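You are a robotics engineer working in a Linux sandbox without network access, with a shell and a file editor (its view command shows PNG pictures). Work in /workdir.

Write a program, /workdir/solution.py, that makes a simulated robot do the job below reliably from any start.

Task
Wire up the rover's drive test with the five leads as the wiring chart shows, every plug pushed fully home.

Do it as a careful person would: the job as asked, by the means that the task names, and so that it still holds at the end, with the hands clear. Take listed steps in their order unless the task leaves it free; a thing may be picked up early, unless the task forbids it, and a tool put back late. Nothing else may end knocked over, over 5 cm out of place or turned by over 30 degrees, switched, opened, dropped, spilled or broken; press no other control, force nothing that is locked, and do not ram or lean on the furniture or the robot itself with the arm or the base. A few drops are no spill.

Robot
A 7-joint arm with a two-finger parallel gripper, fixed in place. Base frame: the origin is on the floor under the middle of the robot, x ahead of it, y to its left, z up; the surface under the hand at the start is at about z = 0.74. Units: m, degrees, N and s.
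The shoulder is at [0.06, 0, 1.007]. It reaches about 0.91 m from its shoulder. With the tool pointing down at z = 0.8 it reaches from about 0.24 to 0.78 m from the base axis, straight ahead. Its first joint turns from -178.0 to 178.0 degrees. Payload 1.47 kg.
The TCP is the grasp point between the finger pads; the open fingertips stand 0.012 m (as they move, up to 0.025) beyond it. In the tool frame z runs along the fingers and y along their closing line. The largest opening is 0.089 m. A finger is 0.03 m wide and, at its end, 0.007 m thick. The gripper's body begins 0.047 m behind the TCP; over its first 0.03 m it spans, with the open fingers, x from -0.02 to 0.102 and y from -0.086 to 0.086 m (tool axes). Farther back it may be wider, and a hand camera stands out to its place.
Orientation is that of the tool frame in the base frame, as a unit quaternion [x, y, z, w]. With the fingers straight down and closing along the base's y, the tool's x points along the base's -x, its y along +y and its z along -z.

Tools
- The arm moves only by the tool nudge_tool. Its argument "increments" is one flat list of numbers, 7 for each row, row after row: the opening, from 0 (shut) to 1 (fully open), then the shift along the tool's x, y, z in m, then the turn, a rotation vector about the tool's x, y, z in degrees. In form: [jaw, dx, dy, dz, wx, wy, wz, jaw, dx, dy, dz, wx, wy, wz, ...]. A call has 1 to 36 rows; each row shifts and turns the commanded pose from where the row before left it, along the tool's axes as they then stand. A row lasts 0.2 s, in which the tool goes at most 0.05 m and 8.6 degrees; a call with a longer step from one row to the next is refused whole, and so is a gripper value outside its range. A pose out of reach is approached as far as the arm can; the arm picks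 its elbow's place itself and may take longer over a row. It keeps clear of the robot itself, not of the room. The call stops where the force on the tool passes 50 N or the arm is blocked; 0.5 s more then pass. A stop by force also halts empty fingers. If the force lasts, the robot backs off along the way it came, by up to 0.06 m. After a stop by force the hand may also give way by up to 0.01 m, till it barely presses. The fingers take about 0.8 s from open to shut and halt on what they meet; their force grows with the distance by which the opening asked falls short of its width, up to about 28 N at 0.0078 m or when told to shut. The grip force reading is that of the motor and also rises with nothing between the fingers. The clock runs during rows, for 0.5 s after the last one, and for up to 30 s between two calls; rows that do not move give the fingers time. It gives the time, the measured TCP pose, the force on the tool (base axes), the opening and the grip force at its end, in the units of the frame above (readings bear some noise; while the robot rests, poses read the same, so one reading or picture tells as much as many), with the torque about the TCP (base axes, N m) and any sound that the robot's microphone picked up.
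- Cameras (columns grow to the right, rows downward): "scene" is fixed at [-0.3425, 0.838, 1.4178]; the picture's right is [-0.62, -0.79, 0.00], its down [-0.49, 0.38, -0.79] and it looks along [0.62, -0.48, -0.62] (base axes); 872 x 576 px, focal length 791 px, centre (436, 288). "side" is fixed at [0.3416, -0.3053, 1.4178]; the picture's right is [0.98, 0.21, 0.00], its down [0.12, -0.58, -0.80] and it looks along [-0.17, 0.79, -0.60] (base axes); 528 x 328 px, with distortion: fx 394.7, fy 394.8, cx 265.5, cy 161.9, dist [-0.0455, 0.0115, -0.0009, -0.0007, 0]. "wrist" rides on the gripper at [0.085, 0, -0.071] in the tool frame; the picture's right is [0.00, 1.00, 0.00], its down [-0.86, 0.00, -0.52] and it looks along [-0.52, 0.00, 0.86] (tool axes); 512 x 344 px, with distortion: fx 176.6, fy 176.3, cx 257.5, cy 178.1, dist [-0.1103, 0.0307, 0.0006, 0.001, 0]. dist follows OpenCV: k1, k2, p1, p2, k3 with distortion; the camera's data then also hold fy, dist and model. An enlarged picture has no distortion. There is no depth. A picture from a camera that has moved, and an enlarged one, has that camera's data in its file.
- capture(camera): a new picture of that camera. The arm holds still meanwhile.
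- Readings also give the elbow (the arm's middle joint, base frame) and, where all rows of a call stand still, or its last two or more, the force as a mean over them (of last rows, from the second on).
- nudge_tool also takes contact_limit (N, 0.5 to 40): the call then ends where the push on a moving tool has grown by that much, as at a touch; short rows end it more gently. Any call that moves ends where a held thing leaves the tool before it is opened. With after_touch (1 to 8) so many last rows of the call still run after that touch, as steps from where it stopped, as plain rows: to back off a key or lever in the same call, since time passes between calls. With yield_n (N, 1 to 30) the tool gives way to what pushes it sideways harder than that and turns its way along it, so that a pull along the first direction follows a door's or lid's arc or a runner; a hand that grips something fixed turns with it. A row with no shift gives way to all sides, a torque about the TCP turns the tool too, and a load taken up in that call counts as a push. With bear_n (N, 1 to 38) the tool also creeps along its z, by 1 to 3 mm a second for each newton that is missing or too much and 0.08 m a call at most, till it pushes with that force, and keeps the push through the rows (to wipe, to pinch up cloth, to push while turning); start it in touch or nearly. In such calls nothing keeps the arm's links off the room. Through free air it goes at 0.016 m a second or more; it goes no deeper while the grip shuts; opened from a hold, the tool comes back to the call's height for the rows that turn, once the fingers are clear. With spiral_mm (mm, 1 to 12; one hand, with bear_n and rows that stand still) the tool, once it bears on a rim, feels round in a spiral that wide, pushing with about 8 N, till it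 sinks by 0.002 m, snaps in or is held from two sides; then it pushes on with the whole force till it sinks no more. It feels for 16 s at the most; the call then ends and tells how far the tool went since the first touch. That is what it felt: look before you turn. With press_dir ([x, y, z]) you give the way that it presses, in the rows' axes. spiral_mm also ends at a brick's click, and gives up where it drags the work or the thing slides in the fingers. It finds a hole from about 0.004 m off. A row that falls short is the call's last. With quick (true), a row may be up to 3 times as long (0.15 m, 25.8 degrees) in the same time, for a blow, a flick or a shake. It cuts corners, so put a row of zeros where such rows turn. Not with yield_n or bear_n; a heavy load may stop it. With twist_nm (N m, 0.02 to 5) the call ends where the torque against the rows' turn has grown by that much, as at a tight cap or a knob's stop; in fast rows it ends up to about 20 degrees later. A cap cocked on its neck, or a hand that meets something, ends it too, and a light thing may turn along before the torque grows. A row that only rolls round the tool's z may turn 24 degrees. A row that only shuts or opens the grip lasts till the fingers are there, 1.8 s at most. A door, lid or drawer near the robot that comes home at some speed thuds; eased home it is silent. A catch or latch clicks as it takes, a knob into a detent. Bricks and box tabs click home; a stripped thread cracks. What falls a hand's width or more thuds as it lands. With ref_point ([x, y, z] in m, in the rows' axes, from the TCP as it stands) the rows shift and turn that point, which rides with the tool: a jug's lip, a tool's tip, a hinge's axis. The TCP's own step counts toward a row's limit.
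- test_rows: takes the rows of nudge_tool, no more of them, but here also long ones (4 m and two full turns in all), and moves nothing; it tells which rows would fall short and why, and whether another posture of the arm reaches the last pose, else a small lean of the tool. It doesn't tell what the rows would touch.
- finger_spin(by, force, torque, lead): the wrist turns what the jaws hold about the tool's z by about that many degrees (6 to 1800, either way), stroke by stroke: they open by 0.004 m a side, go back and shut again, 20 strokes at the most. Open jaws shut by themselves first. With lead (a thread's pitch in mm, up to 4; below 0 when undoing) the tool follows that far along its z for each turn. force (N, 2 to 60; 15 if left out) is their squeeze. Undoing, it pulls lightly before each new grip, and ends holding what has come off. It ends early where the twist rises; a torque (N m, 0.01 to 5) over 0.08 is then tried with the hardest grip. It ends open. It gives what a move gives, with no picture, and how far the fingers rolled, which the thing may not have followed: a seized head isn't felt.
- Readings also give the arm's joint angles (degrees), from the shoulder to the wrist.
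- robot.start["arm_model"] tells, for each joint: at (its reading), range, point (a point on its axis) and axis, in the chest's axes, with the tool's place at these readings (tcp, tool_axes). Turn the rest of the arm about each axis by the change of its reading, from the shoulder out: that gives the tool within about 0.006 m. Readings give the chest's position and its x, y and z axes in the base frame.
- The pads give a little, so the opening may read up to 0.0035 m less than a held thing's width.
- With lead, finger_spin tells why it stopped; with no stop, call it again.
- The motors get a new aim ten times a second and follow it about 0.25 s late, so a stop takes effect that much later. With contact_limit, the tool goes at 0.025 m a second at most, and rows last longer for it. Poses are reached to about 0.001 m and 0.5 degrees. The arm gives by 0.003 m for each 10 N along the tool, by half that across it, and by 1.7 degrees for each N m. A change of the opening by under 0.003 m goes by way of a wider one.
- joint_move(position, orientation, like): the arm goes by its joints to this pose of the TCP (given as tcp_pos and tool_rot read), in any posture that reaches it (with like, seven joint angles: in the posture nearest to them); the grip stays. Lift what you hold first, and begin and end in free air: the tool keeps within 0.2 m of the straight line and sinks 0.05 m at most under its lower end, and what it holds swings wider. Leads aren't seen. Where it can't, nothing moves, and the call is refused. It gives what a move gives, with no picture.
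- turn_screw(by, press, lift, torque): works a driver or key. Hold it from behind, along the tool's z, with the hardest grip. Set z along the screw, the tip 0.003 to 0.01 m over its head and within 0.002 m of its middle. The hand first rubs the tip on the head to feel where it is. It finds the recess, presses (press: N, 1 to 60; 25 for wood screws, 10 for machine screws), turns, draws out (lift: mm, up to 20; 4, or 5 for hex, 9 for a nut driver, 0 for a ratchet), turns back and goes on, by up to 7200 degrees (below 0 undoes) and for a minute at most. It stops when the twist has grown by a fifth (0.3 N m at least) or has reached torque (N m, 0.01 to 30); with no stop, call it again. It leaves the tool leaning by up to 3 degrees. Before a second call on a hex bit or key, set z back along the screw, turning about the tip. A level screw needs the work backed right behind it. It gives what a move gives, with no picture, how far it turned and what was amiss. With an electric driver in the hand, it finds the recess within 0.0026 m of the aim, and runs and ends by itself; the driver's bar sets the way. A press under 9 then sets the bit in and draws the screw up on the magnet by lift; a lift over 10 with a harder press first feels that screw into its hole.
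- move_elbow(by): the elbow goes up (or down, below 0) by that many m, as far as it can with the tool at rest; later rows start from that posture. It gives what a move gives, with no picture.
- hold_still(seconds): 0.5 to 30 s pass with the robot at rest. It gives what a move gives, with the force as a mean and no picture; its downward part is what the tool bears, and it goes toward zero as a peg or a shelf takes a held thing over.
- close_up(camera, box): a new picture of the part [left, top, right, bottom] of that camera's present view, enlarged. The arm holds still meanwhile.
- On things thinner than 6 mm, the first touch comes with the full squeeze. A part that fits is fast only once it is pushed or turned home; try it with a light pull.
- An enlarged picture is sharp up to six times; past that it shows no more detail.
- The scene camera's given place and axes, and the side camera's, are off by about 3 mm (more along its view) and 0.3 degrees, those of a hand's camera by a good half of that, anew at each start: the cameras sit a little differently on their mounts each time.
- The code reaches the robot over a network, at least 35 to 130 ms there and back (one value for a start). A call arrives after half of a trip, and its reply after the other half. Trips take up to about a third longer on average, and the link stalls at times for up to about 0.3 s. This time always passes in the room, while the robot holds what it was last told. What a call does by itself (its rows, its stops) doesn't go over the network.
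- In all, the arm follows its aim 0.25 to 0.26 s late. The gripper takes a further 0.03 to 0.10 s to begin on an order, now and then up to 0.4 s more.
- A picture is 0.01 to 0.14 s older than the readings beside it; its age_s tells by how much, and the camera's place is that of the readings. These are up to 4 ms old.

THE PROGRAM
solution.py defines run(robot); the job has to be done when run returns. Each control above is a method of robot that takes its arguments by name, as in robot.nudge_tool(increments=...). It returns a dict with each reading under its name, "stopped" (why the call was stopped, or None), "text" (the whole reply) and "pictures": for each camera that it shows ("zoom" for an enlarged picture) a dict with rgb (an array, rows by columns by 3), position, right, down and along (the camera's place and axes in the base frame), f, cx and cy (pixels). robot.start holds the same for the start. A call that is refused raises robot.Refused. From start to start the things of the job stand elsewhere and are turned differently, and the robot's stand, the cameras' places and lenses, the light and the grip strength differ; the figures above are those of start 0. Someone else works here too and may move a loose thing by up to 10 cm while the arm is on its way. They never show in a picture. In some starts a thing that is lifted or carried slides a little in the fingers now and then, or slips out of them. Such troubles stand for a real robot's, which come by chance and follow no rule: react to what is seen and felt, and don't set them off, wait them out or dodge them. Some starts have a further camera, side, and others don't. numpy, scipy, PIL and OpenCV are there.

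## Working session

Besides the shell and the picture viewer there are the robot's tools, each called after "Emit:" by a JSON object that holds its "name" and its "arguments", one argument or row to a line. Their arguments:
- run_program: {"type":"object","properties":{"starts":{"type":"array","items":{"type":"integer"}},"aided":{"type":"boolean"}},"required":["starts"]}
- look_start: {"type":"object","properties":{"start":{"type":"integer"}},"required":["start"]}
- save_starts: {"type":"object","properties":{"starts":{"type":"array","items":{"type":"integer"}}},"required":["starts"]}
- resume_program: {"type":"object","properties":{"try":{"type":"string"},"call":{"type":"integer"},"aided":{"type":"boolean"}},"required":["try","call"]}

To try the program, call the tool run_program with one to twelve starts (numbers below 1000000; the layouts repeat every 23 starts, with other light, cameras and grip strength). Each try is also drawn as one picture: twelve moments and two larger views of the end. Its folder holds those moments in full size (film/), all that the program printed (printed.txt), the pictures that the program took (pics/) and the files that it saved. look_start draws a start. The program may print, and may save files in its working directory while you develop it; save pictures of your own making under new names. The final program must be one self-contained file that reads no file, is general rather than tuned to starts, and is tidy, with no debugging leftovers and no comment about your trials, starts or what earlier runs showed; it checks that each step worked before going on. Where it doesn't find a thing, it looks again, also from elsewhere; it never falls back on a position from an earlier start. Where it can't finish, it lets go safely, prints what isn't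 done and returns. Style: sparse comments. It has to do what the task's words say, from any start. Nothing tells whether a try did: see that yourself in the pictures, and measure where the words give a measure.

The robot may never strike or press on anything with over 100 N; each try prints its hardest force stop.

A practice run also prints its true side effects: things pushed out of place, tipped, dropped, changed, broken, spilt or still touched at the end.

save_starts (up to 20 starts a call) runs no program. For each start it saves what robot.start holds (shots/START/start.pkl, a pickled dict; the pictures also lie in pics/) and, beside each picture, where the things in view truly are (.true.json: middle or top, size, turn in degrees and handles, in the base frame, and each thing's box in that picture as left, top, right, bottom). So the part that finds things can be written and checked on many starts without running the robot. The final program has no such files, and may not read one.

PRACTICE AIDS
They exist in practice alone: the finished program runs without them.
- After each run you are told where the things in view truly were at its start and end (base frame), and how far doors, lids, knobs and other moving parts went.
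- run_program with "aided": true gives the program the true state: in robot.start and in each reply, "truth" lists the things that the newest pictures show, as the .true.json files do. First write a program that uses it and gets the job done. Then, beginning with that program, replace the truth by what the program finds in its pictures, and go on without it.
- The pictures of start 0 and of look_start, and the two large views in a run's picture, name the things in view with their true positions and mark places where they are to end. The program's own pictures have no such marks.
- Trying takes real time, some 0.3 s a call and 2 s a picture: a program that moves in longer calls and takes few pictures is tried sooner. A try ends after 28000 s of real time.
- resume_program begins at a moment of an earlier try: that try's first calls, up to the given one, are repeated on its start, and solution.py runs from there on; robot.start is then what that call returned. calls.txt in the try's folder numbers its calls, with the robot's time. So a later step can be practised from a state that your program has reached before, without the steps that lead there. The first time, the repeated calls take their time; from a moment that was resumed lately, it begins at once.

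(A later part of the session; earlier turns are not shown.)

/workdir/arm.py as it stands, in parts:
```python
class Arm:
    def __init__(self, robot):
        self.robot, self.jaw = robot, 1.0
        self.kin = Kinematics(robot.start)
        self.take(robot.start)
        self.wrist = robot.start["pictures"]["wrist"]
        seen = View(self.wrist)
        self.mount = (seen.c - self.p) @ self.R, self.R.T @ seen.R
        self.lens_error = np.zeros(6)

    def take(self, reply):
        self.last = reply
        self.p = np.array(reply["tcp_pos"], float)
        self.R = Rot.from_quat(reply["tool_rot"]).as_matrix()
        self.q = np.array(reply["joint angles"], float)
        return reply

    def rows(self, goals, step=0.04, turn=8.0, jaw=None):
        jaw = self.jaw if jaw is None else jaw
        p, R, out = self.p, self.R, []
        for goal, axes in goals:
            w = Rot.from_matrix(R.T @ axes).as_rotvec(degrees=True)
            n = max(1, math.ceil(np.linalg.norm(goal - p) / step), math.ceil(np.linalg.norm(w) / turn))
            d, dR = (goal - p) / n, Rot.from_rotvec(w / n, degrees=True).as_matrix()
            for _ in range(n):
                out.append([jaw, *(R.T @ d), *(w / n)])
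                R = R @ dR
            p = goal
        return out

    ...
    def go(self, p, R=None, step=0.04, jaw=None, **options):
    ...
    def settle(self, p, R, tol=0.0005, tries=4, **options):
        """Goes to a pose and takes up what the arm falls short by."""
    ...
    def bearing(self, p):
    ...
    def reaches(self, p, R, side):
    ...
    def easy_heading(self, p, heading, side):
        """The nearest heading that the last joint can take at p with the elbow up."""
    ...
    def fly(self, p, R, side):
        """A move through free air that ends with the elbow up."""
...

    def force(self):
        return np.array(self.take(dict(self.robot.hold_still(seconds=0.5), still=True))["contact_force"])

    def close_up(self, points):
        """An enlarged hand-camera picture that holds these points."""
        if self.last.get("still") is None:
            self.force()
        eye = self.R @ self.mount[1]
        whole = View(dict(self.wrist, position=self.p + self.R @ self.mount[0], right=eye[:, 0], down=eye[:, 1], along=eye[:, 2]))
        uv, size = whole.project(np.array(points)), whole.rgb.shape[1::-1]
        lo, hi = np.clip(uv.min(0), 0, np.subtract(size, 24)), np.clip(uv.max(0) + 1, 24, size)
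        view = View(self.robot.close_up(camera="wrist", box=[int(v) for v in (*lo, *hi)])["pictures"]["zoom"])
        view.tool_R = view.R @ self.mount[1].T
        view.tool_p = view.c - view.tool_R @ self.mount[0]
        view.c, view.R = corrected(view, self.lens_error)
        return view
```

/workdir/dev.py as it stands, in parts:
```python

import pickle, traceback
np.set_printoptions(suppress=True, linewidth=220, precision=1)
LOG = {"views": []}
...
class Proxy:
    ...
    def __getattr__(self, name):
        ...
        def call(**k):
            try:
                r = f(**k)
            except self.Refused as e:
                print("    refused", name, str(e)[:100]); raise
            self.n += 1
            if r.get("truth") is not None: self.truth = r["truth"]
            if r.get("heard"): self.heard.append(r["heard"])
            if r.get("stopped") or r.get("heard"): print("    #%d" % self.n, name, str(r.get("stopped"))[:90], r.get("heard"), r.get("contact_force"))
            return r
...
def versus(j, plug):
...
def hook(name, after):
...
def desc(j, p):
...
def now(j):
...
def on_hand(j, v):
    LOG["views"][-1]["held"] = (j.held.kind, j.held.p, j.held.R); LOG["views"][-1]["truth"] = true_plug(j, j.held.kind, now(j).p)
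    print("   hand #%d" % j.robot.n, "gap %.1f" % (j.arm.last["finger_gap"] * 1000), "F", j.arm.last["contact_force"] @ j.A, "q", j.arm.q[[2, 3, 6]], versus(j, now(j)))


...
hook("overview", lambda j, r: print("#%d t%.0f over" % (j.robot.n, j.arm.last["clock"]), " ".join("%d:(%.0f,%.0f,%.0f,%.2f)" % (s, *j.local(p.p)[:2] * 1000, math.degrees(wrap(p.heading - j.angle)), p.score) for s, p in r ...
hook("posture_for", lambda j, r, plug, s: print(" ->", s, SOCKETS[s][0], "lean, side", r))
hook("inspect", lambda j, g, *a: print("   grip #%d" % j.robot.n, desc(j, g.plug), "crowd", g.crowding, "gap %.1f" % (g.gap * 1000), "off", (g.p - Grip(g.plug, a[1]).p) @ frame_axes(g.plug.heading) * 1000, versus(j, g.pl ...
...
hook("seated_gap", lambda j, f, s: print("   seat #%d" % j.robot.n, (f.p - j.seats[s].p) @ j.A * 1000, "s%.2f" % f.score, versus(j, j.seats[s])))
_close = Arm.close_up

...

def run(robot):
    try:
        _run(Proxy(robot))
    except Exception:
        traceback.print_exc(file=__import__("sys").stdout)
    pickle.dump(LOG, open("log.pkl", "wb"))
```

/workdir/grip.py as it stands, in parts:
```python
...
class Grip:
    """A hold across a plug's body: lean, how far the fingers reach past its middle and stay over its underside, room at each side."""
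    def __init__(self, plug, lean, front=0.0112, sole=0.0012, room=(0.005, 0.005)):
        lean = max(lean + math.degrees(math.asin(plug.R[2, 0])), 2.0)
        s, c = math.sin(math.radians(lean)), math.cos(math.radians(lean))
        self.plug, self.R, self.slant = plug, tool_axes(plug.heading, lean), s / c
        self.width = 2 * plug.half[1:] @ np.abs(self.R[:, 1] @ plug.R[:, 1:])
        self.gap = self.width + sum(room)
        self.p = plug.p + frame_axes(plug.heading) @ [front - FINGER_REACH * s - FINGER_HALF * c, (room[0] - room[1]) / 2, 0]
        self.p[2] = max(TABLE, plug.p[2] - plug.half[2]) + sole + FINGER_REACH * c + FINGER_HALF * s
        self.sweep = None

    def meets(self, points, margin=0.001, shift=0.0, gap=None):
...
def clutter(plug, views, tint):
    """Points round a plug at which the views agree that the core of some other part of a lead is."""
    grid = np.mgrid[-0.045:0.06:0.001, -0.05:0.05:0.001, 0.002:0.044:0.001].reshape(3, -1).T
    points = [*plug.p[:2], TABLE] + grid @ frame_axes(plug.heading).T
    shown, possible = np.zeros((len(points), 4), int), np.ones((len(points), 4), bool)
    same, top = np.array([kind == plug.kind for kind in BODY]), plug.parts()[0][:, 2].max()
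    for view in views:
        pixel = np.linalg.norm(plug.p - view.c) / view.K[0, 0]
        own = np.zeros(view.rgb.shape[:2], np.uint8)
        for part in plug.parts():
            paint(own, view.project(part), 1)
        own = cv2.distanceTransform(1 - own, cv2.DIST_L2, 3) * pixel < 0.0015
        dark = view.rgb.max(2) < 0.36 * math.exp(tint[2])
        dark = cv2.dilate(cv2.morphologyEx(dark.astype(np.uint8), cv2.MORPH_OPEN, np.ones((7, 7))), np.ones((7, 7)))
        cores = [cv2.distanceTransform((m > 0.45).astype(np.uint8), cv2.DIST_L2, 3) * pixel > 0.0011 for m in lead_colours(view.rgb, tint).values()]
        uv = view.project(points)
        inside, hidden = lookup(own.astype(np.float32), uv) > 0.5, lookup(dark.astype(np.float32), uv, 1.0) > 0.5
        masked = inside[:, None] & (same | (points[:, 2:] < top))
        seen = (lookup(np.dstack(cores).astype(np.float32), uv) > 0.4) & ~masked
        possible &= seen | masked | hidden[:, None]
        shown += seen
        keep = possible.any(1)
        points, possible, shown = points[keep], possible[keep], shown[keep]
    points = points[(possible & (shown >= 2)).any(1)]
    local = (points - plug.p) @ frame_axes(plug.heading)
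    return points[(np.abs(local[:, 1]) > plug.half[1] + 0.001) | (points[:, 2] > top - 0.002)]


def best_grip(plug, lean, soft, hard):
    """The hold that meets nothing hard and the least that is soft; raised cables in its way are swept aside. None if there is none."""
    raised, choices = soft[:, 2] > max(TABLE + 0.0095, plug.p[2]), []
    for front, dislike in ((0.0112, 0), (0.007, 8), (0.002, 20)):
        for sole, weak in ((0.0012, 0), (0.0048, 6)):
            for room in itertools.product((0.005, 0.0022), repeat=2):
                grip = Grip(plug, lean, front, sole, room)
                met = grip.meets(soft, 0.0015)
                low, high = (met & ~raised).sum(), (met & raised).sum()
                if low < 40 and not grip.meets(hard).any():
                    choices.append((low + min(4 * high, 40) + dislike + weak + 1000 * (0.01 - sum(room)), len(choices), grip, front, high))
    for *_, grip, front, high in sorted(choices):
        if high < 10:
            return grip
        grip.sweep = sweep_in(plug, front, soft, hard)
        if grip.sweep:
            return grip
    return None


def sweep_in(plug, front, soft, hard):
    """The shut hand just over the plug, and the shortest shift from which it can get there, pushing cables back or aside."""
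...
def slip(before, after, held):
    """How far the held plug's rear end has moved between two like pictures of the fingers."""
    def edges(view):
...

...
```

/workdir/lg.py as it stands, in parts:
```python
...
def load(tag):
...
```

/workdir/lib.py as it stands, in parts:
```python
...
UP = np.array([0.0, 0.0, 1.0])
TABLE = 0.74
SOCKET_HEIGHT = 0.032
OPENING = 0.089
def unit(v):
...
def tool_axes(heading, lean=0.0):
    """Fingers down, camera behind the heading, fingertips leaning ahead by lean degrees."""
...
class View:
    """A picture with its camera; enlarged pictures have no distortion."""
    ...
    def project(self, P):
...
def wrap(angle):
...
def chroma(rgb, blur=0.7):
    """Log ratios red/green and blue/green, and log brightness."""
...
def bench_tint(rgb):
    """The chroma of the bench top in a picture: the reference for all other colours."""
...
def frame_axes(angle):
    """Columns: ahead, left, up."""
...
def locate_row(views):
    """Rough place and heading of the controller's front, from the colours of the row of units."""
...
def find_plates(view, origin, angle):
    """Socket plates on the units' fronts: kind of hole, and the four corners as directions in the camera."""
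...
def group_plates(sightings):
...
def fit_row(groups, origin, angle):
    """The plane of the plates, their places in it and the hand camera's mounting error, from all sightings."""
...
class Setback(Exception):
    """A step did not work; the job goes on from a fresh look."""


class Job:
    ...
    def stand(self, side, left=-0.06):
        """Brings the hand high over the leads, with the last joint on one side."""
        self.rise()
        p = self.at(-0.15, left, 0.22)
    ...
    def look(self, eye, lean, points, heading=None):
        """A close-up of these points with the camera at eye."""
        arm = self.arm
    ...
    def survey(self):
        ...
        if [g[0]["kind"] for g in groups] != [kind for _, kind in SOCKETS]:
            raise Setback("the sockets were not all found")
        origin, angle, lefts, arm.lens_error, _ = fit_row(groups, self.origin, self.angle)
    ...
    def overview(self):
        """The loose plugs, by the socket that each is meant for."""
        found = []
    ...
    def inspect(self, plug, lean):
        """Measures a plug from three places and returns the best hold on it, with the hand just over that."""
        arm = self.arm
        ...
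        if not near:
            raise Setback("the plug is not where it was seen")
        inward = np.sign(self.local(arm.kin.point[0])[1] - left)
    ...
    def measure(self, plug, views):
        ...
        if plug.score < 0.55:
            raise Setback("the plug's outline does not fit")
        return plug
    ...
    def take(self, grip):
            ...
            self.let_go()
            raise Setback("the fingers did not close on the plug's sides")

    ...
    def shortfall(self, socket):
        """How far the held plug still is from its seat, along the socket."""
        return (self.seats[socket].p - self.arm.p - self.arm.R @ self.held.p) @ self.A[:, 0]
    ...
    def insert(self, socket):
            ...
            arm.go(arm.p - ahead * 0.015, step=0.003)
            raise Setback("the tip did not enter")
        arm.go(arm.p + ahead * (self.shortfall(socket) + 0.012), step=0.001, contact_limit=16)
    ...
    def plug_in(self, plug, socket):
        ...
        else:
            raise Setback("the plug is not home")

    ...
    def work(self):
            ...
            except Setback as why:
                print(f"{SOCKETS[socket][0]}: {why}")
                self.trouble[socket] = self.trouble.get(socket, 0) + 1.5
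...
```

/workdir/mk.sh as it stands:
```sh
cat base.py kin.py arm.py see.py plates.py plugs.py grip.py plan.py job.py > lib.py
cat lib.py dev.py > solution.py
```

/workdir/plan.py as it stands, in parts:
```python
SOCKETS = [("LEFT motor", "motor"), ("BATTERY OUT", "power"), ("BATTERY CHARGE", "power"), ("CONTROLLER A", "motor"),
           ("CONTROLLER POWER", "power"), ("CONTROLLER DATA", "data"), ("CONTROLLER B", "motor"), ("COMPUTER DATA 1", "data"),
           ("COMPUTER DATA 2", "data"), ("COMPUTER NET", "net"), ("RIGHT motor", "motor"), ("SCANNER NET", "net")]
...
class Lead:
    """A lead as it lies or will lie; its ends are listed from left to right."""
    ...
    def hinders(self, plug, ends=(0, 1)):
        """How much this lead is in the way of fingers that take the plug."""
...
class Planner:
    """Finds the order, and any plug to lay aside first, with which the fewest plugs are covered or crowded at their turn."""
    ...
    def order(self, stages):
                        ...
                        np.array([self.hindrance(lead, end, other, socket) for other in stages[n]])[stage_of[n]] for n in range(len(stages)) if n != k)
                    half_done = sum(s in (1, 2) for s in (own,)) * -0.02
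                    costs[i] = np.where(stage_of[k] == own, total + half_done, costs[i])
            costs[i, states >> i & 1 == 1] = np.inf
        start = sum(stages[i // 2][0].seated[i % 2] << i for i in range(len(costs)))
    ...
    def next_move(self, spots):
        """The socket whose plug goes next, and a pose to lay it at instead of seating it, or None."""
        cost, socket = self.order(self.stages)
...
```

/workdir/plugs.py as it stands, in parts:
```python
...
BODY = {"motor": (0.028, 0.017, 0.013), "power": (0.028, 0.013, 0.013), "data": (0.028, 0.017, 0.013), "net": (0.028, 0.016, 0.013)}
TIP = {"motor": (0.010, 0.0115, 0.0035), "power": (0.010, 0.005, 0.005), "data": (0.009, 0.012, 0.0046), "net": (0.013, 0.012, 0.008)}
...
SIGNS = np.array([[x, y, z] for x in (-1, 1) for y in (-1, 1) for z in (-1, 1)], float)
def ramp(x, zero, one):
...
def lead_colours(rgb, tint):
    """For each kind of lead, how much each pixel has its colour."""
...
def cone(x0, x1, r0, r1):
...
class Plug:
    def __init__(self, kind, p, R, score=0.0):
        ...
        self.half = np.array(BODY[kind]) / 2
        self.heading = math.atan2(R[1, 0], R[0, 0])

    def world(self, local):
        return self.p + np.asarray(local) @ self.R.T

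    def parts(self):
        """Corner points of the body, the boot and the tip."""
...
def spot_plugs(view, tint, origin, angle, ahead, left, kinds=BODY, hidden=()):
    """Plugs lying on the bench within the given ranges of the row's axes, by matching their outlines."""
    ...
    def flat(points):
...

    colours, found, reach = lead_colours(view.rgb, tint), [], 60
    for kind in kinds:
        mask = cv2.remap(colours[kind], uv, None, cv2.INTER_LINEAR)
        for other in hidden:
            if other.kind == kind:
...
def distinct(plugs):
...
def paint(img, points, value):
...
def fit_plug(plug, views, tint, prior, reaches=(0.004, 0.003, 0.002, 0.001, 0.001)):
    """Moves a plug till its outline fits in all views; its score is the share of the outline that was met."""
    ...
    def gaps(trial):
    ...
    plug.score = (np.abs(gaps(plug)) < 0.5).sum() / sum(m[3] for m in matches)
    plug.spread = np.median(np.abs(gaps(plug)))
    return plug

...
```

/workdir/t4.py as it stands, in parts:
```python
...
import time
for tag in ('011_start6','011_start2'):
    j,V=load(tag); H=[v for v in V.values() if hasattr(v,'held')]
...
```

View /workdir/start0/pics/000_scene.png

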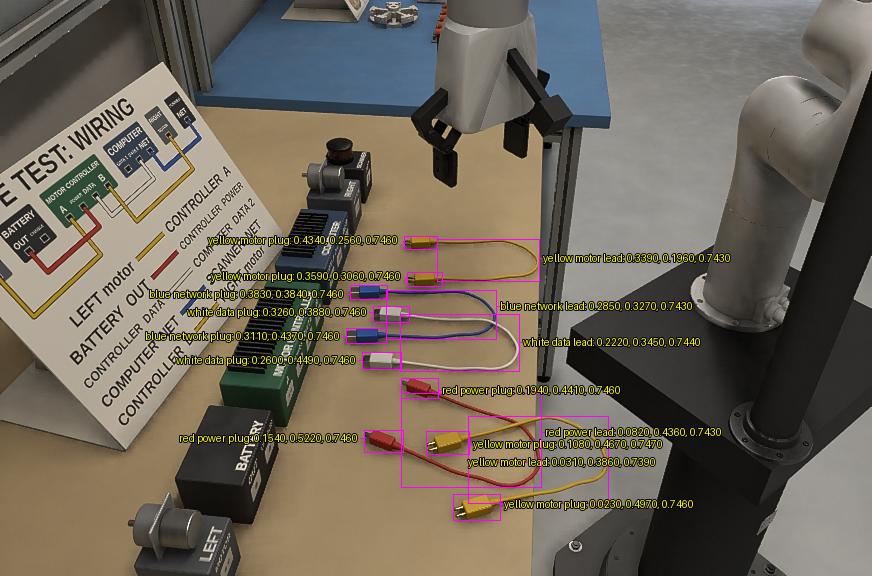

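View /workdir/v/a.png

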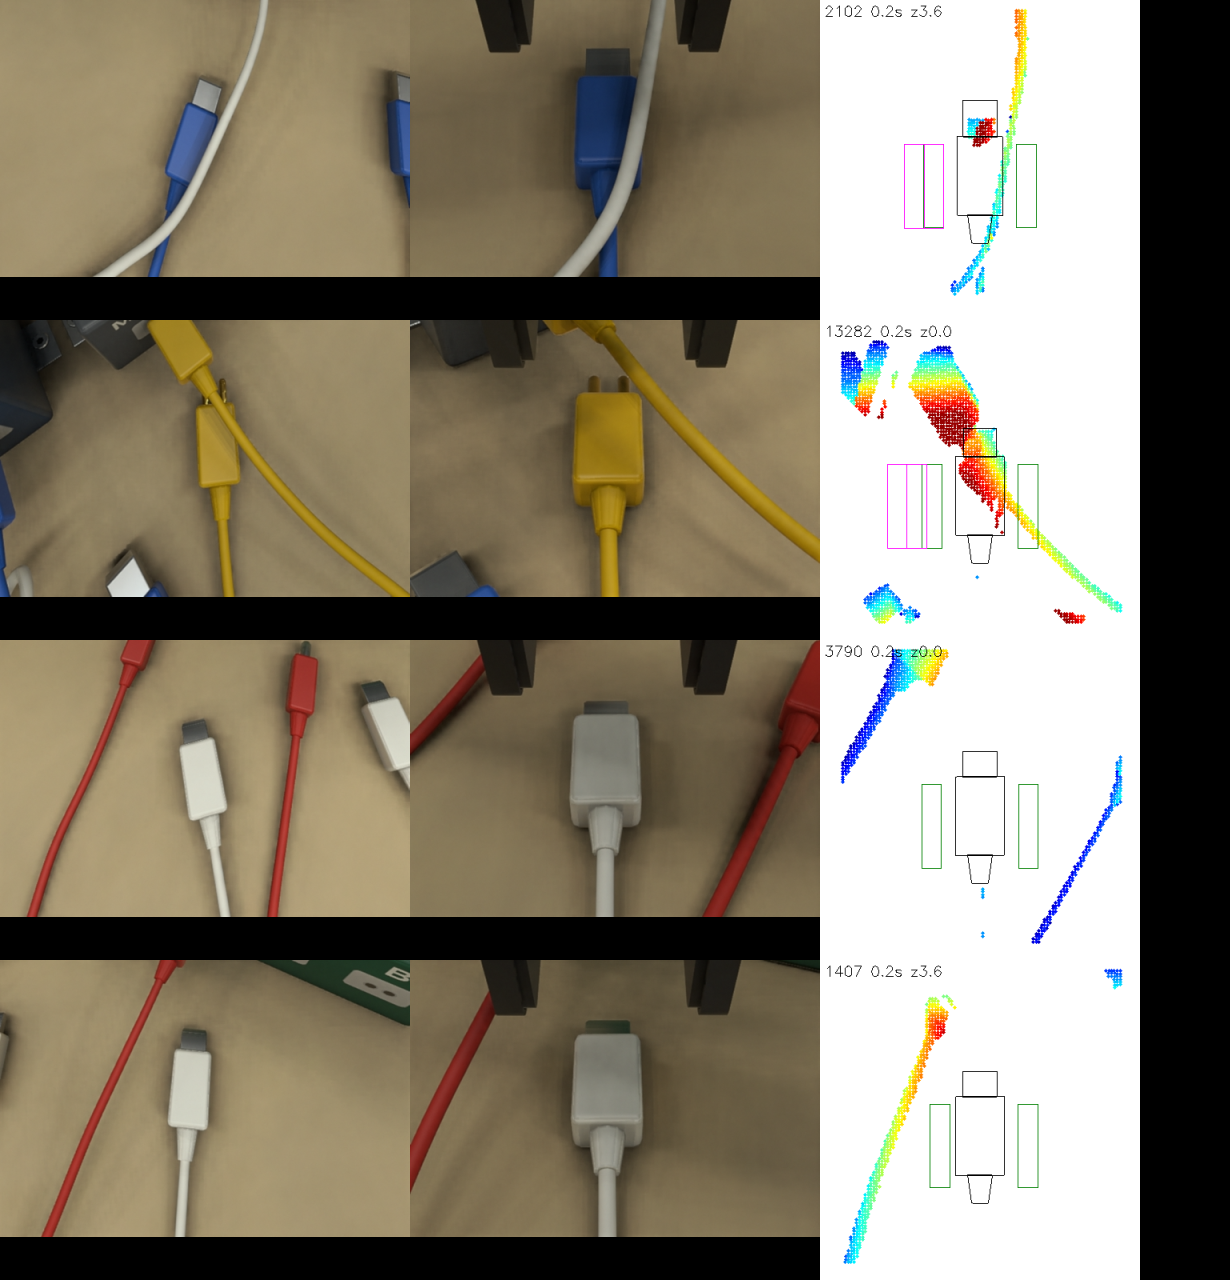

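```bash
cd /workdir && cp job.py job_old.py && python3 - <<'EOF'
import re
def sub(f,a,b,n=1):
    s=open(f).read(); assert s.count(a)>=1,(f,a); open(f,'w').write(s.replace(a,b) if n==0 else s.replace(a,b,n))

# plugs: bench mask
sub('plugs.py','''    colours, found, reach = lead_colours(view.rgb, tint), [], 60
    for kind in kinds:
        mask = cv2.remap(colours[kind], uv, None, cv2.INTER_LINEAR)
''','''    rg, bg, _ = chroma(view.rgb)
    bench = ((np.abs(rg - tint[0]) < 0.08) & (np.abs(bg - tint[1]) < 0.08)).astype(np.uint8)
    bench = cv2.morphologyEx(cv2.remap(bench, uv, None, cv2.INTER_NEAREST), cv2.MORPH_OPEN, np.ones((7, 7)))
    if bench.any():
        paint(bench, cv2.findNonZero(bench)[:, 0], 1)
    bench = np.maximum.accumulate(bench, axis=1)
    colours, found, reach = lead_colours(view.rgb, tint), [], 60
    for kind in kinds:
        mask = cv2.remap(colours[kind], uv, None, cv2.INTER_LINEAR) * bench
''')
sub('plugs.py','''    plug.spread = np.median(np.abs(gaps(plug)))
''','')
sub('plugs.py','''        self.heading = math.atan2(R[1, 0], R[0, 0])
''','''        self.heading = math.atan2(R[1, 0], R[0, 0])
        self.pitch = math.degrees(math.asin(np.clip(R[2, 0], -1, 1)))
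        self.roll = (math.degrees(math.atan2(R[2, 1], R[2, 2])) + 90) % 180 - 90
''')
open('plugs.py','a').write('''

def measure(plug, views, tint):
    """A loose plug's pose from several views, trying other rolls where it does not lie flat."""
    best = fit_plug(plug, views, tint, on_bench)
    for roll in (90, 40, -40):
        if best.score < 0.88:
            rolled = Plug(plug.kind, plug.p + UP * 0.002, plug.R @ Rot.from_euler("x", roll, degrees=True).as_matrix())
            best = max(best, fit_plug(rolled, views, tint, on_bench), key=lambda p: p.score - 0.001 * abs(p.roll))
    if best.kind == "power" and abs(best.roll) > 45:
        best = Plug(best.kind, best.p, best.R @ Rot.from_euler("x", 90, degrees=True).as_matrix(), best.score)
    if abs(best.p[2] - best.half[2] - TABLE) < 0.0016 and max(abs(best.pitch), abs(best.roll)) < 3.5:
        best = Plug(best.kind, [*best.p[:2], TABLE + best.half[2]], frame_axes(best.heading), best.score)
    return best
''')

# grip
sub('grip.py','lean = max(lean + math.degrees(math.asin(plug.R[2, 0])), 2.0)','lean = max(lean + plug.pitch, 2.0)')
sub('grip.py','        self.sweep = None\n','        self.sweep, self.draw = None, 0.0\n')
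sub('grip.py','''        own = np.zeros(view.rgb.shape[:2], np.uint8)
        for part in plug.parts():
            paint(own, view.project(part), 1)
        own = cv2.distanceTransform(1 - own, cv2.DIST_L2, 3) * pixel < 0.0015
''','''        own = np.ones((3, *view.rgb.shape[:2]), np.uint8)
        for layer, part in zip(own, plug.parts()):
            paint(layer, view.project(part), 0)
        own = np.dstack([cv2.distanceTransform(layer, cv2.DIST_L2, 3) * pixel < 0.0015 for layer in own])
''')
sub('grip.py','''        masked = inside[:, None] & (same | (points[:, 2:] < top))
''','''        masked = inside.any(1)[:, None] & (same | (points[:, 2:] < top)) | inside[:, 2:] & metal
''')
sub('grip.py','''    same, top = np.array([kind == plug.kind for kind in BODY]), plug.parts()[0][:, 2].max()
''','''    same, metal = (np.array([kind == k for kind in BODY]) for k in (plug.kind, "data"))
    top = plug.parts()[0][:, 2].max()
''')
sub('grip.py','''                    choices.append((low + min(4 * high, 40) + dislike + weak + 1000 * (0.01 - sum(room)), len(choices), grip, front, high))
    for *_, grip, front, high in sorted(choices):
        if high < 10:
            return grip
        grip.sweep = sweep_in(plug, front, soft, hard)
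        if grip.sweep:
            return grip
    return None
''','''                    choices.append((low + 40 * (high >= 10) + dislike + weak + 1000 * (0.01 - sum(room)), len(choices), grip, front, high))
    local = (np.vstack([soft, hard]) - plug.p) @ frame_axes(plug.heading)
    end = plug.half[0] + TIP[plug.kind][0]
    over_tip = local[(np.abs(local[:, 1]) < plug.half[1]) & (local[:, 0] > 0.008) & (local[:, 0] < end) & (local[:, 2] > 0.004), 0]
    for *_, grip, front, high in sorted(choices):
        grip.sweep = sweep_in(plug, front, soft, hard) if high >= 10 else None
        grip.draw = end + 0.003 - over_tip.min() if len(over_tip) >= 10 else 0.0
        if high < 10 or grip.sweep:
            return grip
    return None
''')
sub('plan.py','''                    half_done = sum(s in (1, 2) for s in (own,)) * -0.02
                    costs[i] = np.where(stage_of[k] == own, total + half_done, costs[i])
''','''                    costs[i] = np.where(stage_of[k] == own, total - 0.02 * bool(own), costs[i])
''')
sub('arm.py','''        self.robot, self.jaw = robot, 1.0
''','''        self.robot, self.jaw, self.sounds = robot, 1.0, ""
''')
sub('arm.py','''        self.last = reply
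''','''        self.last, self.resting = reply, False
        self.sounds += f" {reply.get('heard')}"
''')
sub('arm.py','''    def rows(self''','''    def heard(self, sound):
        """Whether this sound has come since it was last asked for."""
        before, self.sounds = self.sounds, self.sounds.replace(sound, "")
        return sound in before

    def rows(self''')
sub('arm.py','''    def force(self):
        return np.array(self.take(dict(self.robot.hold_still(seconds=0.5), still=True))["contact_force"])

''','')
sub('arm.py','''        if self.last.get("still") is None:
            self.force()
''','''        if not self.resting:
            self.take(self.robot.hold_still(seconds=0.5))
            self.resting = True
''')
sub('arm.py','''        view = View(self.robot.close_up(camera="wrist", box=[int(v) for v in (*lo, *hi)])["pictures"]["zoom"])
''','''        reply = self.robot.close_up(camera="wrist", box=[int(v) for v in (*lo, *hi)])
        self.sounds += f" {reply.get('heard')}"
        view = View(reply["pictures"]["zoom"])
''')
EOF
cat > job.py <<'EOF'


class Setback(Exception):
    """A step did not work; the job goes on from a fresh look."""


class Job:
    def __init__(self, robot):
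        self.robot, self.arm = robot, Arm(robot)
        self.side, self.held, self.origin = -1, None, None
        self.seated, self.handled, self.trouble = set(), set(), {}

    def place(self, origin, angle):
        self.origin, self.angle, self.A = origin, angle, frame_axes(angle)

    def at(self, ahead, left, up):
        return self.origin + self.A @ [ahead, left, up]

    def local(self, p):
        return (p - self.origin) @ self.A

    def rise(self):
        arm = self.arm
        if arm.p[2] < TABLE + 0.135:
            arm.go([*arm.p[:2], TABLE + 0.14], step=0.02)

    def stand(self, side, left=-0.06, ahead=-0.13):
        """Brings the hand high over the leads, with the last joint on one side."""
        self.rise()
        p = self.at(ahead, left, 0.22)
        for self.side in [self.side] * (side != self.side) + [side]:
            self.arm.fly(p, tool_axes(self.arm.easy_heading(p, self.angle, self.side)), self.side)

    def look(self, eye, lean, points, heading=None):
        """A close-up of these points with the camera at eye."""
        arm = self.arm
        heading = self.angle if heading is None else heading
        for _ in range(2):
            heading = arm.easy_heading(eye - tool_axes(heading, lean) @ arm.mount[0], heading, self.side)
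        R = tool_axes(heading, lean)
        arm.fly(eye - R @ arm.mount[0], R, self.side)
        return arm.close_up(points)

    def easy_side(self, p):
        return -1 if wrap(self.arm.bearing(p) - self.angle) > 0 else 1

    def survey(self):
        """Finds the row of units and measures every socket in it."""
        arm = self.arm
        self.place(*locate_row([View(self.robot.start["pictures"][c]) for c in ("scene", "wrist")])[1:])
        self.stand(-1, self.local(arm.kin.point[0])[1] + 0.12, -0.15)
        view = arm.close_up([self.at(x, y, 0) for x in (-0.3, 0.05) for y in (-0.45, 0.4)])
        self.tint = bench_tint(view.rgb)
        self.place(*locate_row([view])[1:])
        seen = []
        for shift in ((0, 0, 0), (0.02, 0.025, 0), (-0.01, -0.025, 0.02)):
            for side, left, back, up, lean, half, turn in SURVEY:
                if side != self.side:
                    self.stand(side)
                points = [self.at(0, left + shift[1] + y, z) for z in (0, 0.06) for y in (-half, half)]
                view = self.look(self.at(*np.add((-back, left, up), shift)), lean, points, self.angle + math.radians(turn))
                seen += find_plates(view, self.origin, self.angle)
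            groups = group_plates(seen)
            if len(groups) == len(SOCKETS) and all(any(s["kind"] == kind for s in g) for g, (_, kind) in zip(groups, SOCKETS)):
                break
        else:
            raise Setback("the sockets were not all found")
        origin, angle, lefts, arm.lens_error, _ = fit_row(groups, self.origin, self.angle)
        self.place(origin, angle)
        self.seats = [Plug(kind, self.at(-BODY[kind][0] / 2, left, SOCKET_HEIGHT), self.A) for (_, kind), left in zip(SOCKETS, lefts)]

    def spot(self, view, ahead, left, kinds=BODY):
        return spot_plugs(view, self.tint, self.origin, self.angle, ahead, left, kinds, [self.seats[s] for s in self.seated])

    def overview(self):
        """The loose plugs, by the socket that each is meant for."""
        found = []
        for middle, strips in ((-0.06, (0.21, -0.06, -0.33)), (0.15, (0.3, 0.05)), (-0.27, (-0.17, -0.42))):
            self.stand(self.side if middle == -0.06 else self.easy_side(self.at(-0.13, middle, 0)), middle)
            for left in strips:
                view = self.arm.close_up([self.at(x, left + y, 0) for x in (-0.25, 0.0) for y in (-0.17, 0.17)])
                found += self.spot(view, (-0.33, 0.0), (left - 0.25, left + 0.25))
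            loose = self.assign(distinct(found))
            if len(loose) + len(self.seated) == 10 and min(plug.score for plug in loose.values()) > 0.62:
                break
        return loose

    def assign(self, found):
        """Gives each lead's plugs, from left to right, to its free sockets; the two yellow leads lie at opposite sides."""
        loose = {}
        for kind in BODY:
            sockets = [s for pair in CHART for s in pair if SOCKETS[s][1] == kind and s not in self.seated]
            plugs = sorted([plug for plug in found if plug.kind == kind][:len(sockets)], key=lambda plug: -self.local(plug.p)[1])
            chosen = min(itertools.combinations(sockets, len(plugs)),
                         key=lambda c: sum(np.linalg.norm(self.seats[s].p - plug.p) for s, plug in zip(c, plugs)))
            loose.update(zip(chosen, plugs))
        return loose

    def awkward(self, plug, socket):
        """The cost of a plug that needs a wide turn of the wrist or lies close to the units."""
        turns = [math.degrees(wrap(self.arm.bearing(p.p) - p.heading)) for p in (plug, self.seats[socket])]
        askew = abs(wrap(plug.heading - self.angle))
        front = self.local(plug.p)[0] + 0.025 + 0.04 * math.sin(min(askew, math.pi / 2))
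        return 0.6 * ramp(min(-min(turns), max(turns)), 10, 25) + 0.3 * ramp(askew, 0.7, 1.6) + 3 * ramp(front, -0.01, 0.005)

    def spots(self, plug, other):
        """Poses on the bench at which a plug could be laid aside."""
        left = self.local(plug.p)[1]
        places = [self.at(x, left + y, plug.half[2]) for x in (-0.06, -0.095, -0.13, -0.17) for y in np.arange(-0.12, 0.121, 0.03)]
        return [Plug(plug.kind, p, self.A) for p in places if 0.06 < np.linalg.norm(p - other.p) < 0.22]

    def choose(self, loose):
        """The socket whose plug goes next, and a pose to lay it at instead of seating it, or None."""
        known = {**loose, **{s: self.seats[s] for s in self.seated}}
        self.leads = {pair: Lead([known[s] for s in pair], [s in self.seated for s in pair], pair in self.handled)
                      for pair in CHART if all(s in known for s in pair)}
        if all(all(lead.seated) for lead in self.leads.values()):
            return min(loose, key=lambda s: self.trouble.get(s, 0)), None
        return Planner(self.leads, self.seats, self.awkward, self.trouble).next_move(self.spots)[1:]

    def free_spot(self, plug, socket):
        """The nearest clear pose on the bench, turned so that the wrist can take it from either side."""
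        pair = next(pair for pair in CHART if socket in pair)
        other = self.leads[pair].plugs[1 - pair.index(socket)] if pair in self.leads else self.seats[socket]
        poses = [Plug(s.kind, s.p, frame_axes(self.arm.bearing(s.p))) for s in self.spots(plug, other) if self.local(s.p)[0] < -0.07] or [plug]
        return min(poses, key=lambda pose: 3 * np.linalg.norm(pose.p - plug.p) + sum(
            lead.hinders(pose) for key, lead in self.leads.items() if key != pair))

    def posture_for(self, plug, goal):
        """The least lean, and the side of the last joint, with which the arm reaches a plug both here and there; or None."""
        for lean in (8, 12, 16, 20, 24):
            grips = [Grip(plug, lean), Grip(goal, lean)]
            first = -1 if sum(wrap(self.arm.bearing(g.p) - g.plug.heading) for g in grips) > 0 else 1
            for side in (first, -first):
                if all(self.arm.reaches(g.p, g.R, side) for g in grips):
                    return lean, side
        return None

    def fixtures(self, plug):
        """Points on the units' fronts and on the seated plugs near this plug."""
        left = self.local(plug.p)[1]
        front = np.mgrid[-0.002:0.03:0.008, left - 0.1:left + 0.1:0.003, 0.002:0.106:0.004].reshape(3, -1).T
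        body, tail = np.mgrid[-1:1:10j, -1:1:7j, -1:1:3j].reshape(3, -1).T, cone(-0.02, -0.03, 0.004, 0.003)
        return np.vstack([self.origin + front @ self.A.T] + [self.seats[s].world(np.vstack([body * self.seats[s].half, tail])) for s in self.seated])

    def inspect(self, plug, lean):
        """Measures a plug from three places and returns the best hold on it, with the hand just over that."""
        arm, views = self.arm, []
        heading = self.angle + np.clip(wrap(plug.heading - self.angle), -0.4, 0.4)
        across = frame_axes(arm.bearing(plug.p))[:, 1] * 0.08
        for way in sorted((-1, 1), key=lambda way: np.linalg.norm(plug.p + way * across - arm.p)):
            ahead, left, _ = self.local(plug.p + way * across)
            eye = self.at(min(ahead - 0.21 * math.tan(math.radians(lean - 4)), -0.04), left, 0.21)
            views.append(self.look(eye, lean, plug.p + SIGNS * [0.04, 0.04, 0.005], heading))
        ahead, left, _ = self.local(plug.p)
        near = [p for v in views for p in self.spot(v, (ahead - 0.05, ahead + 0.05), (left - 0.05, left + 0.05), [plug.kind])]
        near = [p for p in near if np.linalg.norm(p.p - plug.p) < 0.025]
        if not near:
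            raise Setback("the plug is not where it was seen")
        plug = self.measured(max(near, key=lambda p: p.score), views)
        grip = self.grip_on(plug, lean, np.zeros((0, 3)))
        arm.run(arm.rows([(grip.p + UP * 0.125, grip.R), (grip.p + UP * 0.05, grip.R)], 0.02, jaw=grip.gap / OPENING))
        views.append(arm.close_up(plug.world(SIGNS * [0.035, 0.035, 0.01])))
        plug = self.measured(plug, views)
        return self.grip_on(plug, lean, clutter(plug, views, self.tint))

    def measured(self, plug, views):
        plug = measure(plug, views, self.tint)
        if plug.score < 0.6:
            raise Setback("the plug's outline does not fit")
        return plug

    def grip_on(self, plug, lean, soft):
        grip = best_grip(plug, lean, soft, self.fixtures(plug))
        if grip is None:
            raise Setback("there is no room for the fingers")
        return grip

    def hand_view(self):
        return self.arm.close_up(self.arm.p + self.held.world(SIGNS * [0.032, 0.015, 0.01]) @ self.arm.R.T)

    def feel(self, p, R, step, limit=6, slack=0.004):
        """A move near the bench that ends the step at any touch well short of its goal."""
        self.arm.go(p, R, step=step, contact_limit=limit)
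        if np.linalg.norm(self.arm.p - p) > slack:
            raise Setback("the hand met something on its way")

    def take(self, grip):
        arm, plug = self.arm, grip.plug
        if grip.sweep:
            over, shift = grip.sweep
            arm.go([*(over.p + shift)[:2], arm.p[2]], over.R, step=0.008, jaw=0)
            self.feel(over.p + shift, over.R, 0.005)
            self.feel(over.p, over.R, 0.002)
            arm.grip(grip.gap)
        else:
            arm.go([*grip.p[:2], arm.p[2]], grip.R, step=0.008, jaw=grip.gap / OPENING)
            self.feel(grip.p + UP * 0.016, grip.R, 0.005)
            arm.settle(grip.p + UP * 0.016, grip.R, contact_limit=8)
        self.feel(grip.p, grip.R, 0.002, 5, 0.003)
        self.close_on(plug)

    def close_on(self, plug):
        arm = self.arm
        arm.grip(0)
        along = unit(plug.R[:, 0] @ arm.R * [1, 0, 1])
        self.held = Plug(plug.kind, (plug.p - arm.p) @ arm.R * [1, 0, 1], np.column_stack([along, [0, 1, 0], np.cross(along, [0, 1, 0])]))
        self.first_view = self.hand_view()
        if abs(arm.last["finger_gap"] - 2 * plug.half[1]) > 0.0018:
            self.let_go()
            raise Setback("the fingers did not close on the plug's sides")

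    def let_go(self):
        arm = self.arm
        arm.grip(max(arm.last["finger_gap"], 0.013) + 0.008)
        self.held = None
        arm.go(arm.p + UP * 0.03 + arm.R[:, 0] * 0.004, step=0.008)

    def check_hold(self):
        moved = slip(self.first_view, self.hand_view(), self.held)
        if self.arm.last["finger_gap"] < 0.008:
            self.held = None
            raise Setback("the plug slipped out of the fingers")
        if moved > 0.0018:
            raise Setback("the plug slid in the fingers")

    def tool_for(self, pose):
        """The tool's pose that brings the held plug to this pose."""
        R = pose.R @ self.held.R.T
        return pose.p - R @ self.held.p, R

    def carry(self, pose):
        """Lifts the held plug over the other leads and brings it over a pose."""
        arm = self.arm
        p, R = self.tool_for(Plug(pose.kind, [*pose.p[:2], TABLE + 0.058], pose.R))
        self.feel(np.array([*arm.p[:2], p[2]]), arm.R, 0.005, 8, 0.01)
        self.feel(p, R, 0.005, 8, 0.01)

    def set_down(self, pose):
        arm = self.arm
        p, R = self.tool_for(Plug(pose.kind, [*pose.p[:2], TABLE + pose.half[2]], frame_axes(pose.heading)))
        arm.run(arm.rows([([*arm.p[:2], p[2] + 0.05] + np.zeros(3), arm.R), (p + UP * 0.05, R), (p + UP * 0.012, R)], 0.005), contact_limit=8)
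        arm.go([*arm.p[:2], p[2]], step=0.0015, contact_limit=3)
        self.let_go()

    def shortfall(self, socket):
        """How far the held plug still is from its seat, along the socket."""
        return (self.seats[socket].p - self.arm.p - self.arm.R @ self.held.p) @ self.A[:, 0]

    def push(self, socket):
        """Pushes the held plug home and lets go of it; one that does not enter is drawn back."""
        arm, ahead = self.arm, self.A[:, 0]
        arm.heard("snap")
        for limit in (16, 26):
            arm.go(arm.p + ahead * (max(self.shortfall(socket), 0) + limit * 0.0007), step=0.001, contact_limit=limit)
            if arm.heard("snap") or self.shortfall(socket) > TIP[self.held.kind][0] - 0.002:
                break
        if self.shortfall(socket) > 0.004:
            arm.go(arm.p - ahead * 0.022, step=0.003)
            raise Setback("the tip did not enter")
        self.let_go()

    def insert(self, socket):
        seat = self.seats[socket]
        far, near = (Plug(seat.kind, seat.world([-TIP[seat.kind][0] - gap, 0, 0]), seat.R) for gap in (0.015, 0.004))
        self.carry(far)
        self.check_hold()
        self.feel(*self.tool_for(far), 0.005, 8)
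        self.arm.settle(*self.tool_for(near), contact_limit=8)
        self.check_hold()
        self.push(socket)

    def plug_at(self, socket):
        """The plug that stands in a socket, measured from above, or None."""
        seat = self.seats[socket]
        self.rise()
        view = self.look(seat.world([-0.035, 0, 0.19]), 12, seat.world(SIGNS * 0.025))

        def in_socket(plug):
            return np.r_[((plug.p - seat.p) @ seat.R)[1:] / 0.0003, Rot.from_matrix(seat.R.T @ plug.R).as_rotvec(degrees=True)]

        fits = [fit_plug(Plug(seat.kind, seat.world([-out, 0, 0]), seat.R), [view], self.tint, in_socket) for out in (0, 0.004, 0.008)]
        best = max(fits, key=lambda plug: plug.score)
        return best if best.score > 0.5 else None

    def confirm(self, socket):
        """Looks whether a socket's plug is fully home, and pushes it again if it stands out."""
        seat = self.seats[socket]
        self.seated.discard(socket)
        for pushes in range(3):
            plug = self.plug_at(socket)
            if plug is None:
                return False
            if (seat.p - plug.p) @ self.A[:, 0] < 0.0012:
                self.seated.add(socket)
                return True
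            if pushes < 2:
                grip = Grip(plug, self.ready_for(plug, seat))
                self.arm.go(grip.p + UP * 0.085, grip.R, step=0.02, jaw=grip.gap / OPENING)
                self.take(grip)
                self.push(socket)
        return False

    def ready_for(self, plug, goal):
        """Turns the wrist to the side from which it can bring a plug to a goal, and gives the lean for that."""
        lean, side = self.posture_for(plug, goal)
        if side != self.side:
            self.stand(side)
        return lean

    def move(self, plug, socket, aside):
        """Takes a plug to its socket, or lays it at the pose aside."""
        if self.posture_for(plug, aside or self.seats[socket]) is None:
            aside = self.free_spot(plug, socket)
            if self.posture_for(plug, aside) is None:
                raise Setback("the plug is out of reach")
        grip = self.inspect(plug, self.ready_for(plug, aside or self.seats[socket]))
        self.take(grip)
        self.handled.update(pair for pair in CHART if socket in pair)
        self.home = Plug(plug.kind, grip.plug.world([-grip.draw, 0, 0]), grip.plug.R)
        if grip.draw:
            self.feel(self.arm.p - grip.plug.R[:, 0] * grip.draw + UP * 0.001, self.arm.R, 0.003, 8)
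        if aside:
            self.set_down(aside)
            return
        self.insert(socket)
        if not self.confirm(socket):
            raise Setback("the plug is not home")
        self.trouble.clear()

    def confirm_all(self):
        for socket in sorted(self.seated, reverse=self.side > 0):
            if self.easy_side(self.seats[socket].p) != self.side:
                self.stand(-self.side)
            self.confirm(socket)

    def work(self):
        self.survey()
        for _ in range(36):
            socket = None
            try:
                if self.arm.heard("pop") or len(self.seated) == 10:
                    self.confirm_all()
                if len(self.seated) == 10:
                    return
                loose = self.overview()
                if not loose:
                    raise Setback("no loose plug is in sight")
                socket, aside = self.choose(loose)
                self.move(loose[socket], socket, aside)
            except Setback as why:
                print(why if socket is None else f"{SOCKETS[socket][0]}: {why}")
                self.trouble[socket] = self.trouble.get(socket, 0) + 1
                if self.held:
                    self.set_down(self.home)


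def run(robot):
    job = Job(robot)
    try:
        job.work()
    except Setback as why:
        print(why)
    job.stand(job.side)
    missing = [SOCKETS[s][0] for pair in CHART for s in pair if s not in job.seated]
    print("Not plugged in: " + ", ".join(missing) if missing else "All ten plugs are home.")
EOF
python3 - <<'EOF'
s=open('/workdir/job.py').read()
s='''

# Views of the sockets: side of the last joint, the camera's place (left, back, up), lean, half width, turn.
SURVEY = [(-1, 0.0, 0.15, 0.26, 0, 0.1, 0), (-1, 0.26, 0.17, 0.16, 18, 0.1, 0), (-1, 0.16, 0.16, 0.16, 15, 0.13, 0),
          (-1, 0.04, 0.16, 0.2, 10, 0.12, -25), (1, -0.39, 0.17, 0.16, 18, 0.1, 0), (1, -0.29, 0.16, 0.16, 15, 0.13, 0),
          (1, -0.19, 0.16, 0.2, 10, 0.12, 25), (1, -0.08, 0.16, 0.16, 15, 0.13, 0)]
'''+s
open('/workdir/job.py','w').write(s)
s=open('/workdir/dev.py').read()
a=s.index('hook("posture_for"'); b=s.index('_close = Arm')
s=s[:a]+'''hook("choose", lambda j, r, loose: print(" ->", r[0], SOCKETS[r[0]][0], "aside " + desc(j, r[1]) if r[1] else ""))
hook("ready_for", lambda j, r, *a: print("   lean", r, "side", j.side))
hook("measured", lambda j, p, *a: print("   meas #%d" % j.robot.n, desc(j, p), versus(j, p)))
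hook("inspect", lambda j, g, *a: print("   grip #%d" % j.robot.n, "gap %.1f" % (g.gap * 1000), "off", (g.p - Grip(g.plug, a[1]).p) @ frame_axes(g.plug.heading) * 1000, "SWEEP %s" % (g.sweep[1] @ frame_axes(g.plug.heading) * 1000) if g.sweep else "", "DRAW %.0f" % (g.draw * 1000) if g.draw else ""))
hook("hand_view", on_hand)
hook("shortfall", lambda j, r, s: print("   short #%d" % j.robot.n, (now(j).p - j.seats[s].p) @ j.A * 1000, "F", j.arm.last["contact_force"] @ j.A) if LOG.get("sn") != j.robot.n and not LOG.update(sn=j.robot.n) else None)
hook("plug_at", lambda j, f, s: print("   seat %d #%d" % (s, j.robot.n), *(((f.p - j.seats[s].p) @ j.A * 1000, "s%.2f" % f.score) if f else ["NONE"]), versus(j, j.seats[s])))
_slip = slip


def slip(*a):
    r = _slip(*a)
    print("   slip %.1f" % (r * 1000))
    return r


'''+s[b:]
s=s.replace('''    pickle.dump(LOG, open("log.pkl", "wb"))''','''    pickle.dump(LOG, open("log.pkl", "wb"))
    sys.stdout = OUT
    open("dev.txt", "w").write(BUF.getvalue())
    print("\\n".join(l[:100] for l in BUF.getvalue().splitlines() if l and l[0] not in " #s")[-700:])''')
s=s.replace('import pickle, traceback','import pickle, traceback, sys, io\nBUF = io.StringIO()')
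s=s.replace('''def run(robot):
    try:''','''def run(robot):
    OUT, sys.stdout = sys.stdout, BUF
    try:''')
s=s.replace('file=__import__("sys").stdout','file=sys.stdout').replace('str(r.get("stopped"))[:90]','str(r.get("stopped"))[:60]')
open('/workdir/dev.py','w').write(s)
EOF
sh mk.sh && python3 -c "import solution" && python3 t4.py && python3 - <<'EOF'
import sys; sys.path.insert(0,'/workdir')
from lg import *
import time
j,V=load('011_start6'); ks=sorted(V); i=ks.index(80); j.seated={0}
t=time.time(); found=[]
for k,left in zip(ks[i-2:i+1],(0.21,-0.06,-0.33)): found+=j.spot(V[k],(-.33,0),(left-.25,left+.25))
print(time.time()-t)
for s,p in j.assign(distinct(found)).items(): print(s,j.local(p.p)*1000,round(p.score,2))
EOF
```

```text
[np.float64(0.3), np.float64(0.3), np.float64(0.9), np.float64(0.3), np.float64(0.4), np.float64(0.8), np.float64(0.5), np.float64(0.5), np.float64(0.9), np.float64(0.9), np.float64(0.3), np.float64(0.9), np.float64(0.8), np.float64(1.2), np.float64(0.2), np.float64(0.0), np.float64(0.5), np.float64(0.5), np.float64(0.2), np.float64(0.0)]
[np.float64(1.0), np.float64(0.0), np.float64(0.5), np.float64(0.5), np.float64(0.0), np.float64(0.0), np.float64(0.0), np.float64(0.0), np.float64(0.6), np.float64(0.7), np.float64(0.3), np.float64(0.9), np.float64(0.3), np.float64(0.3), np.float64(0.0), np.float64(0.0), np.float64(0.5), np.float64(0.4), np.float64(0.8), np.float64(0.6), inf, np.float64(0.5), inf, np.float64(0.2), np.float64(0.2), inf, np.float64(0.6), np.float64(0.6), np.float64(0.4)]
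1.6968426704406738
3 [-49.3 195.2   7. ] 0.83
6 [ -90.6 -310.5    7. ] 0.8
10 [ -53.5 -393.1    7. ] 0.8
1 [-44.4 149.7   7. ] 0.81
4 [-46.5  59.4   7. ] 0.8
5 [-101.1  -12.7    7. ] 0.84
8 [-115.1 -104.2    7. ] 0.83
9 [ -62.6 -155.8    7. ] 0.68
11 [ -67.5 -245.4    7. ] 0.77
```

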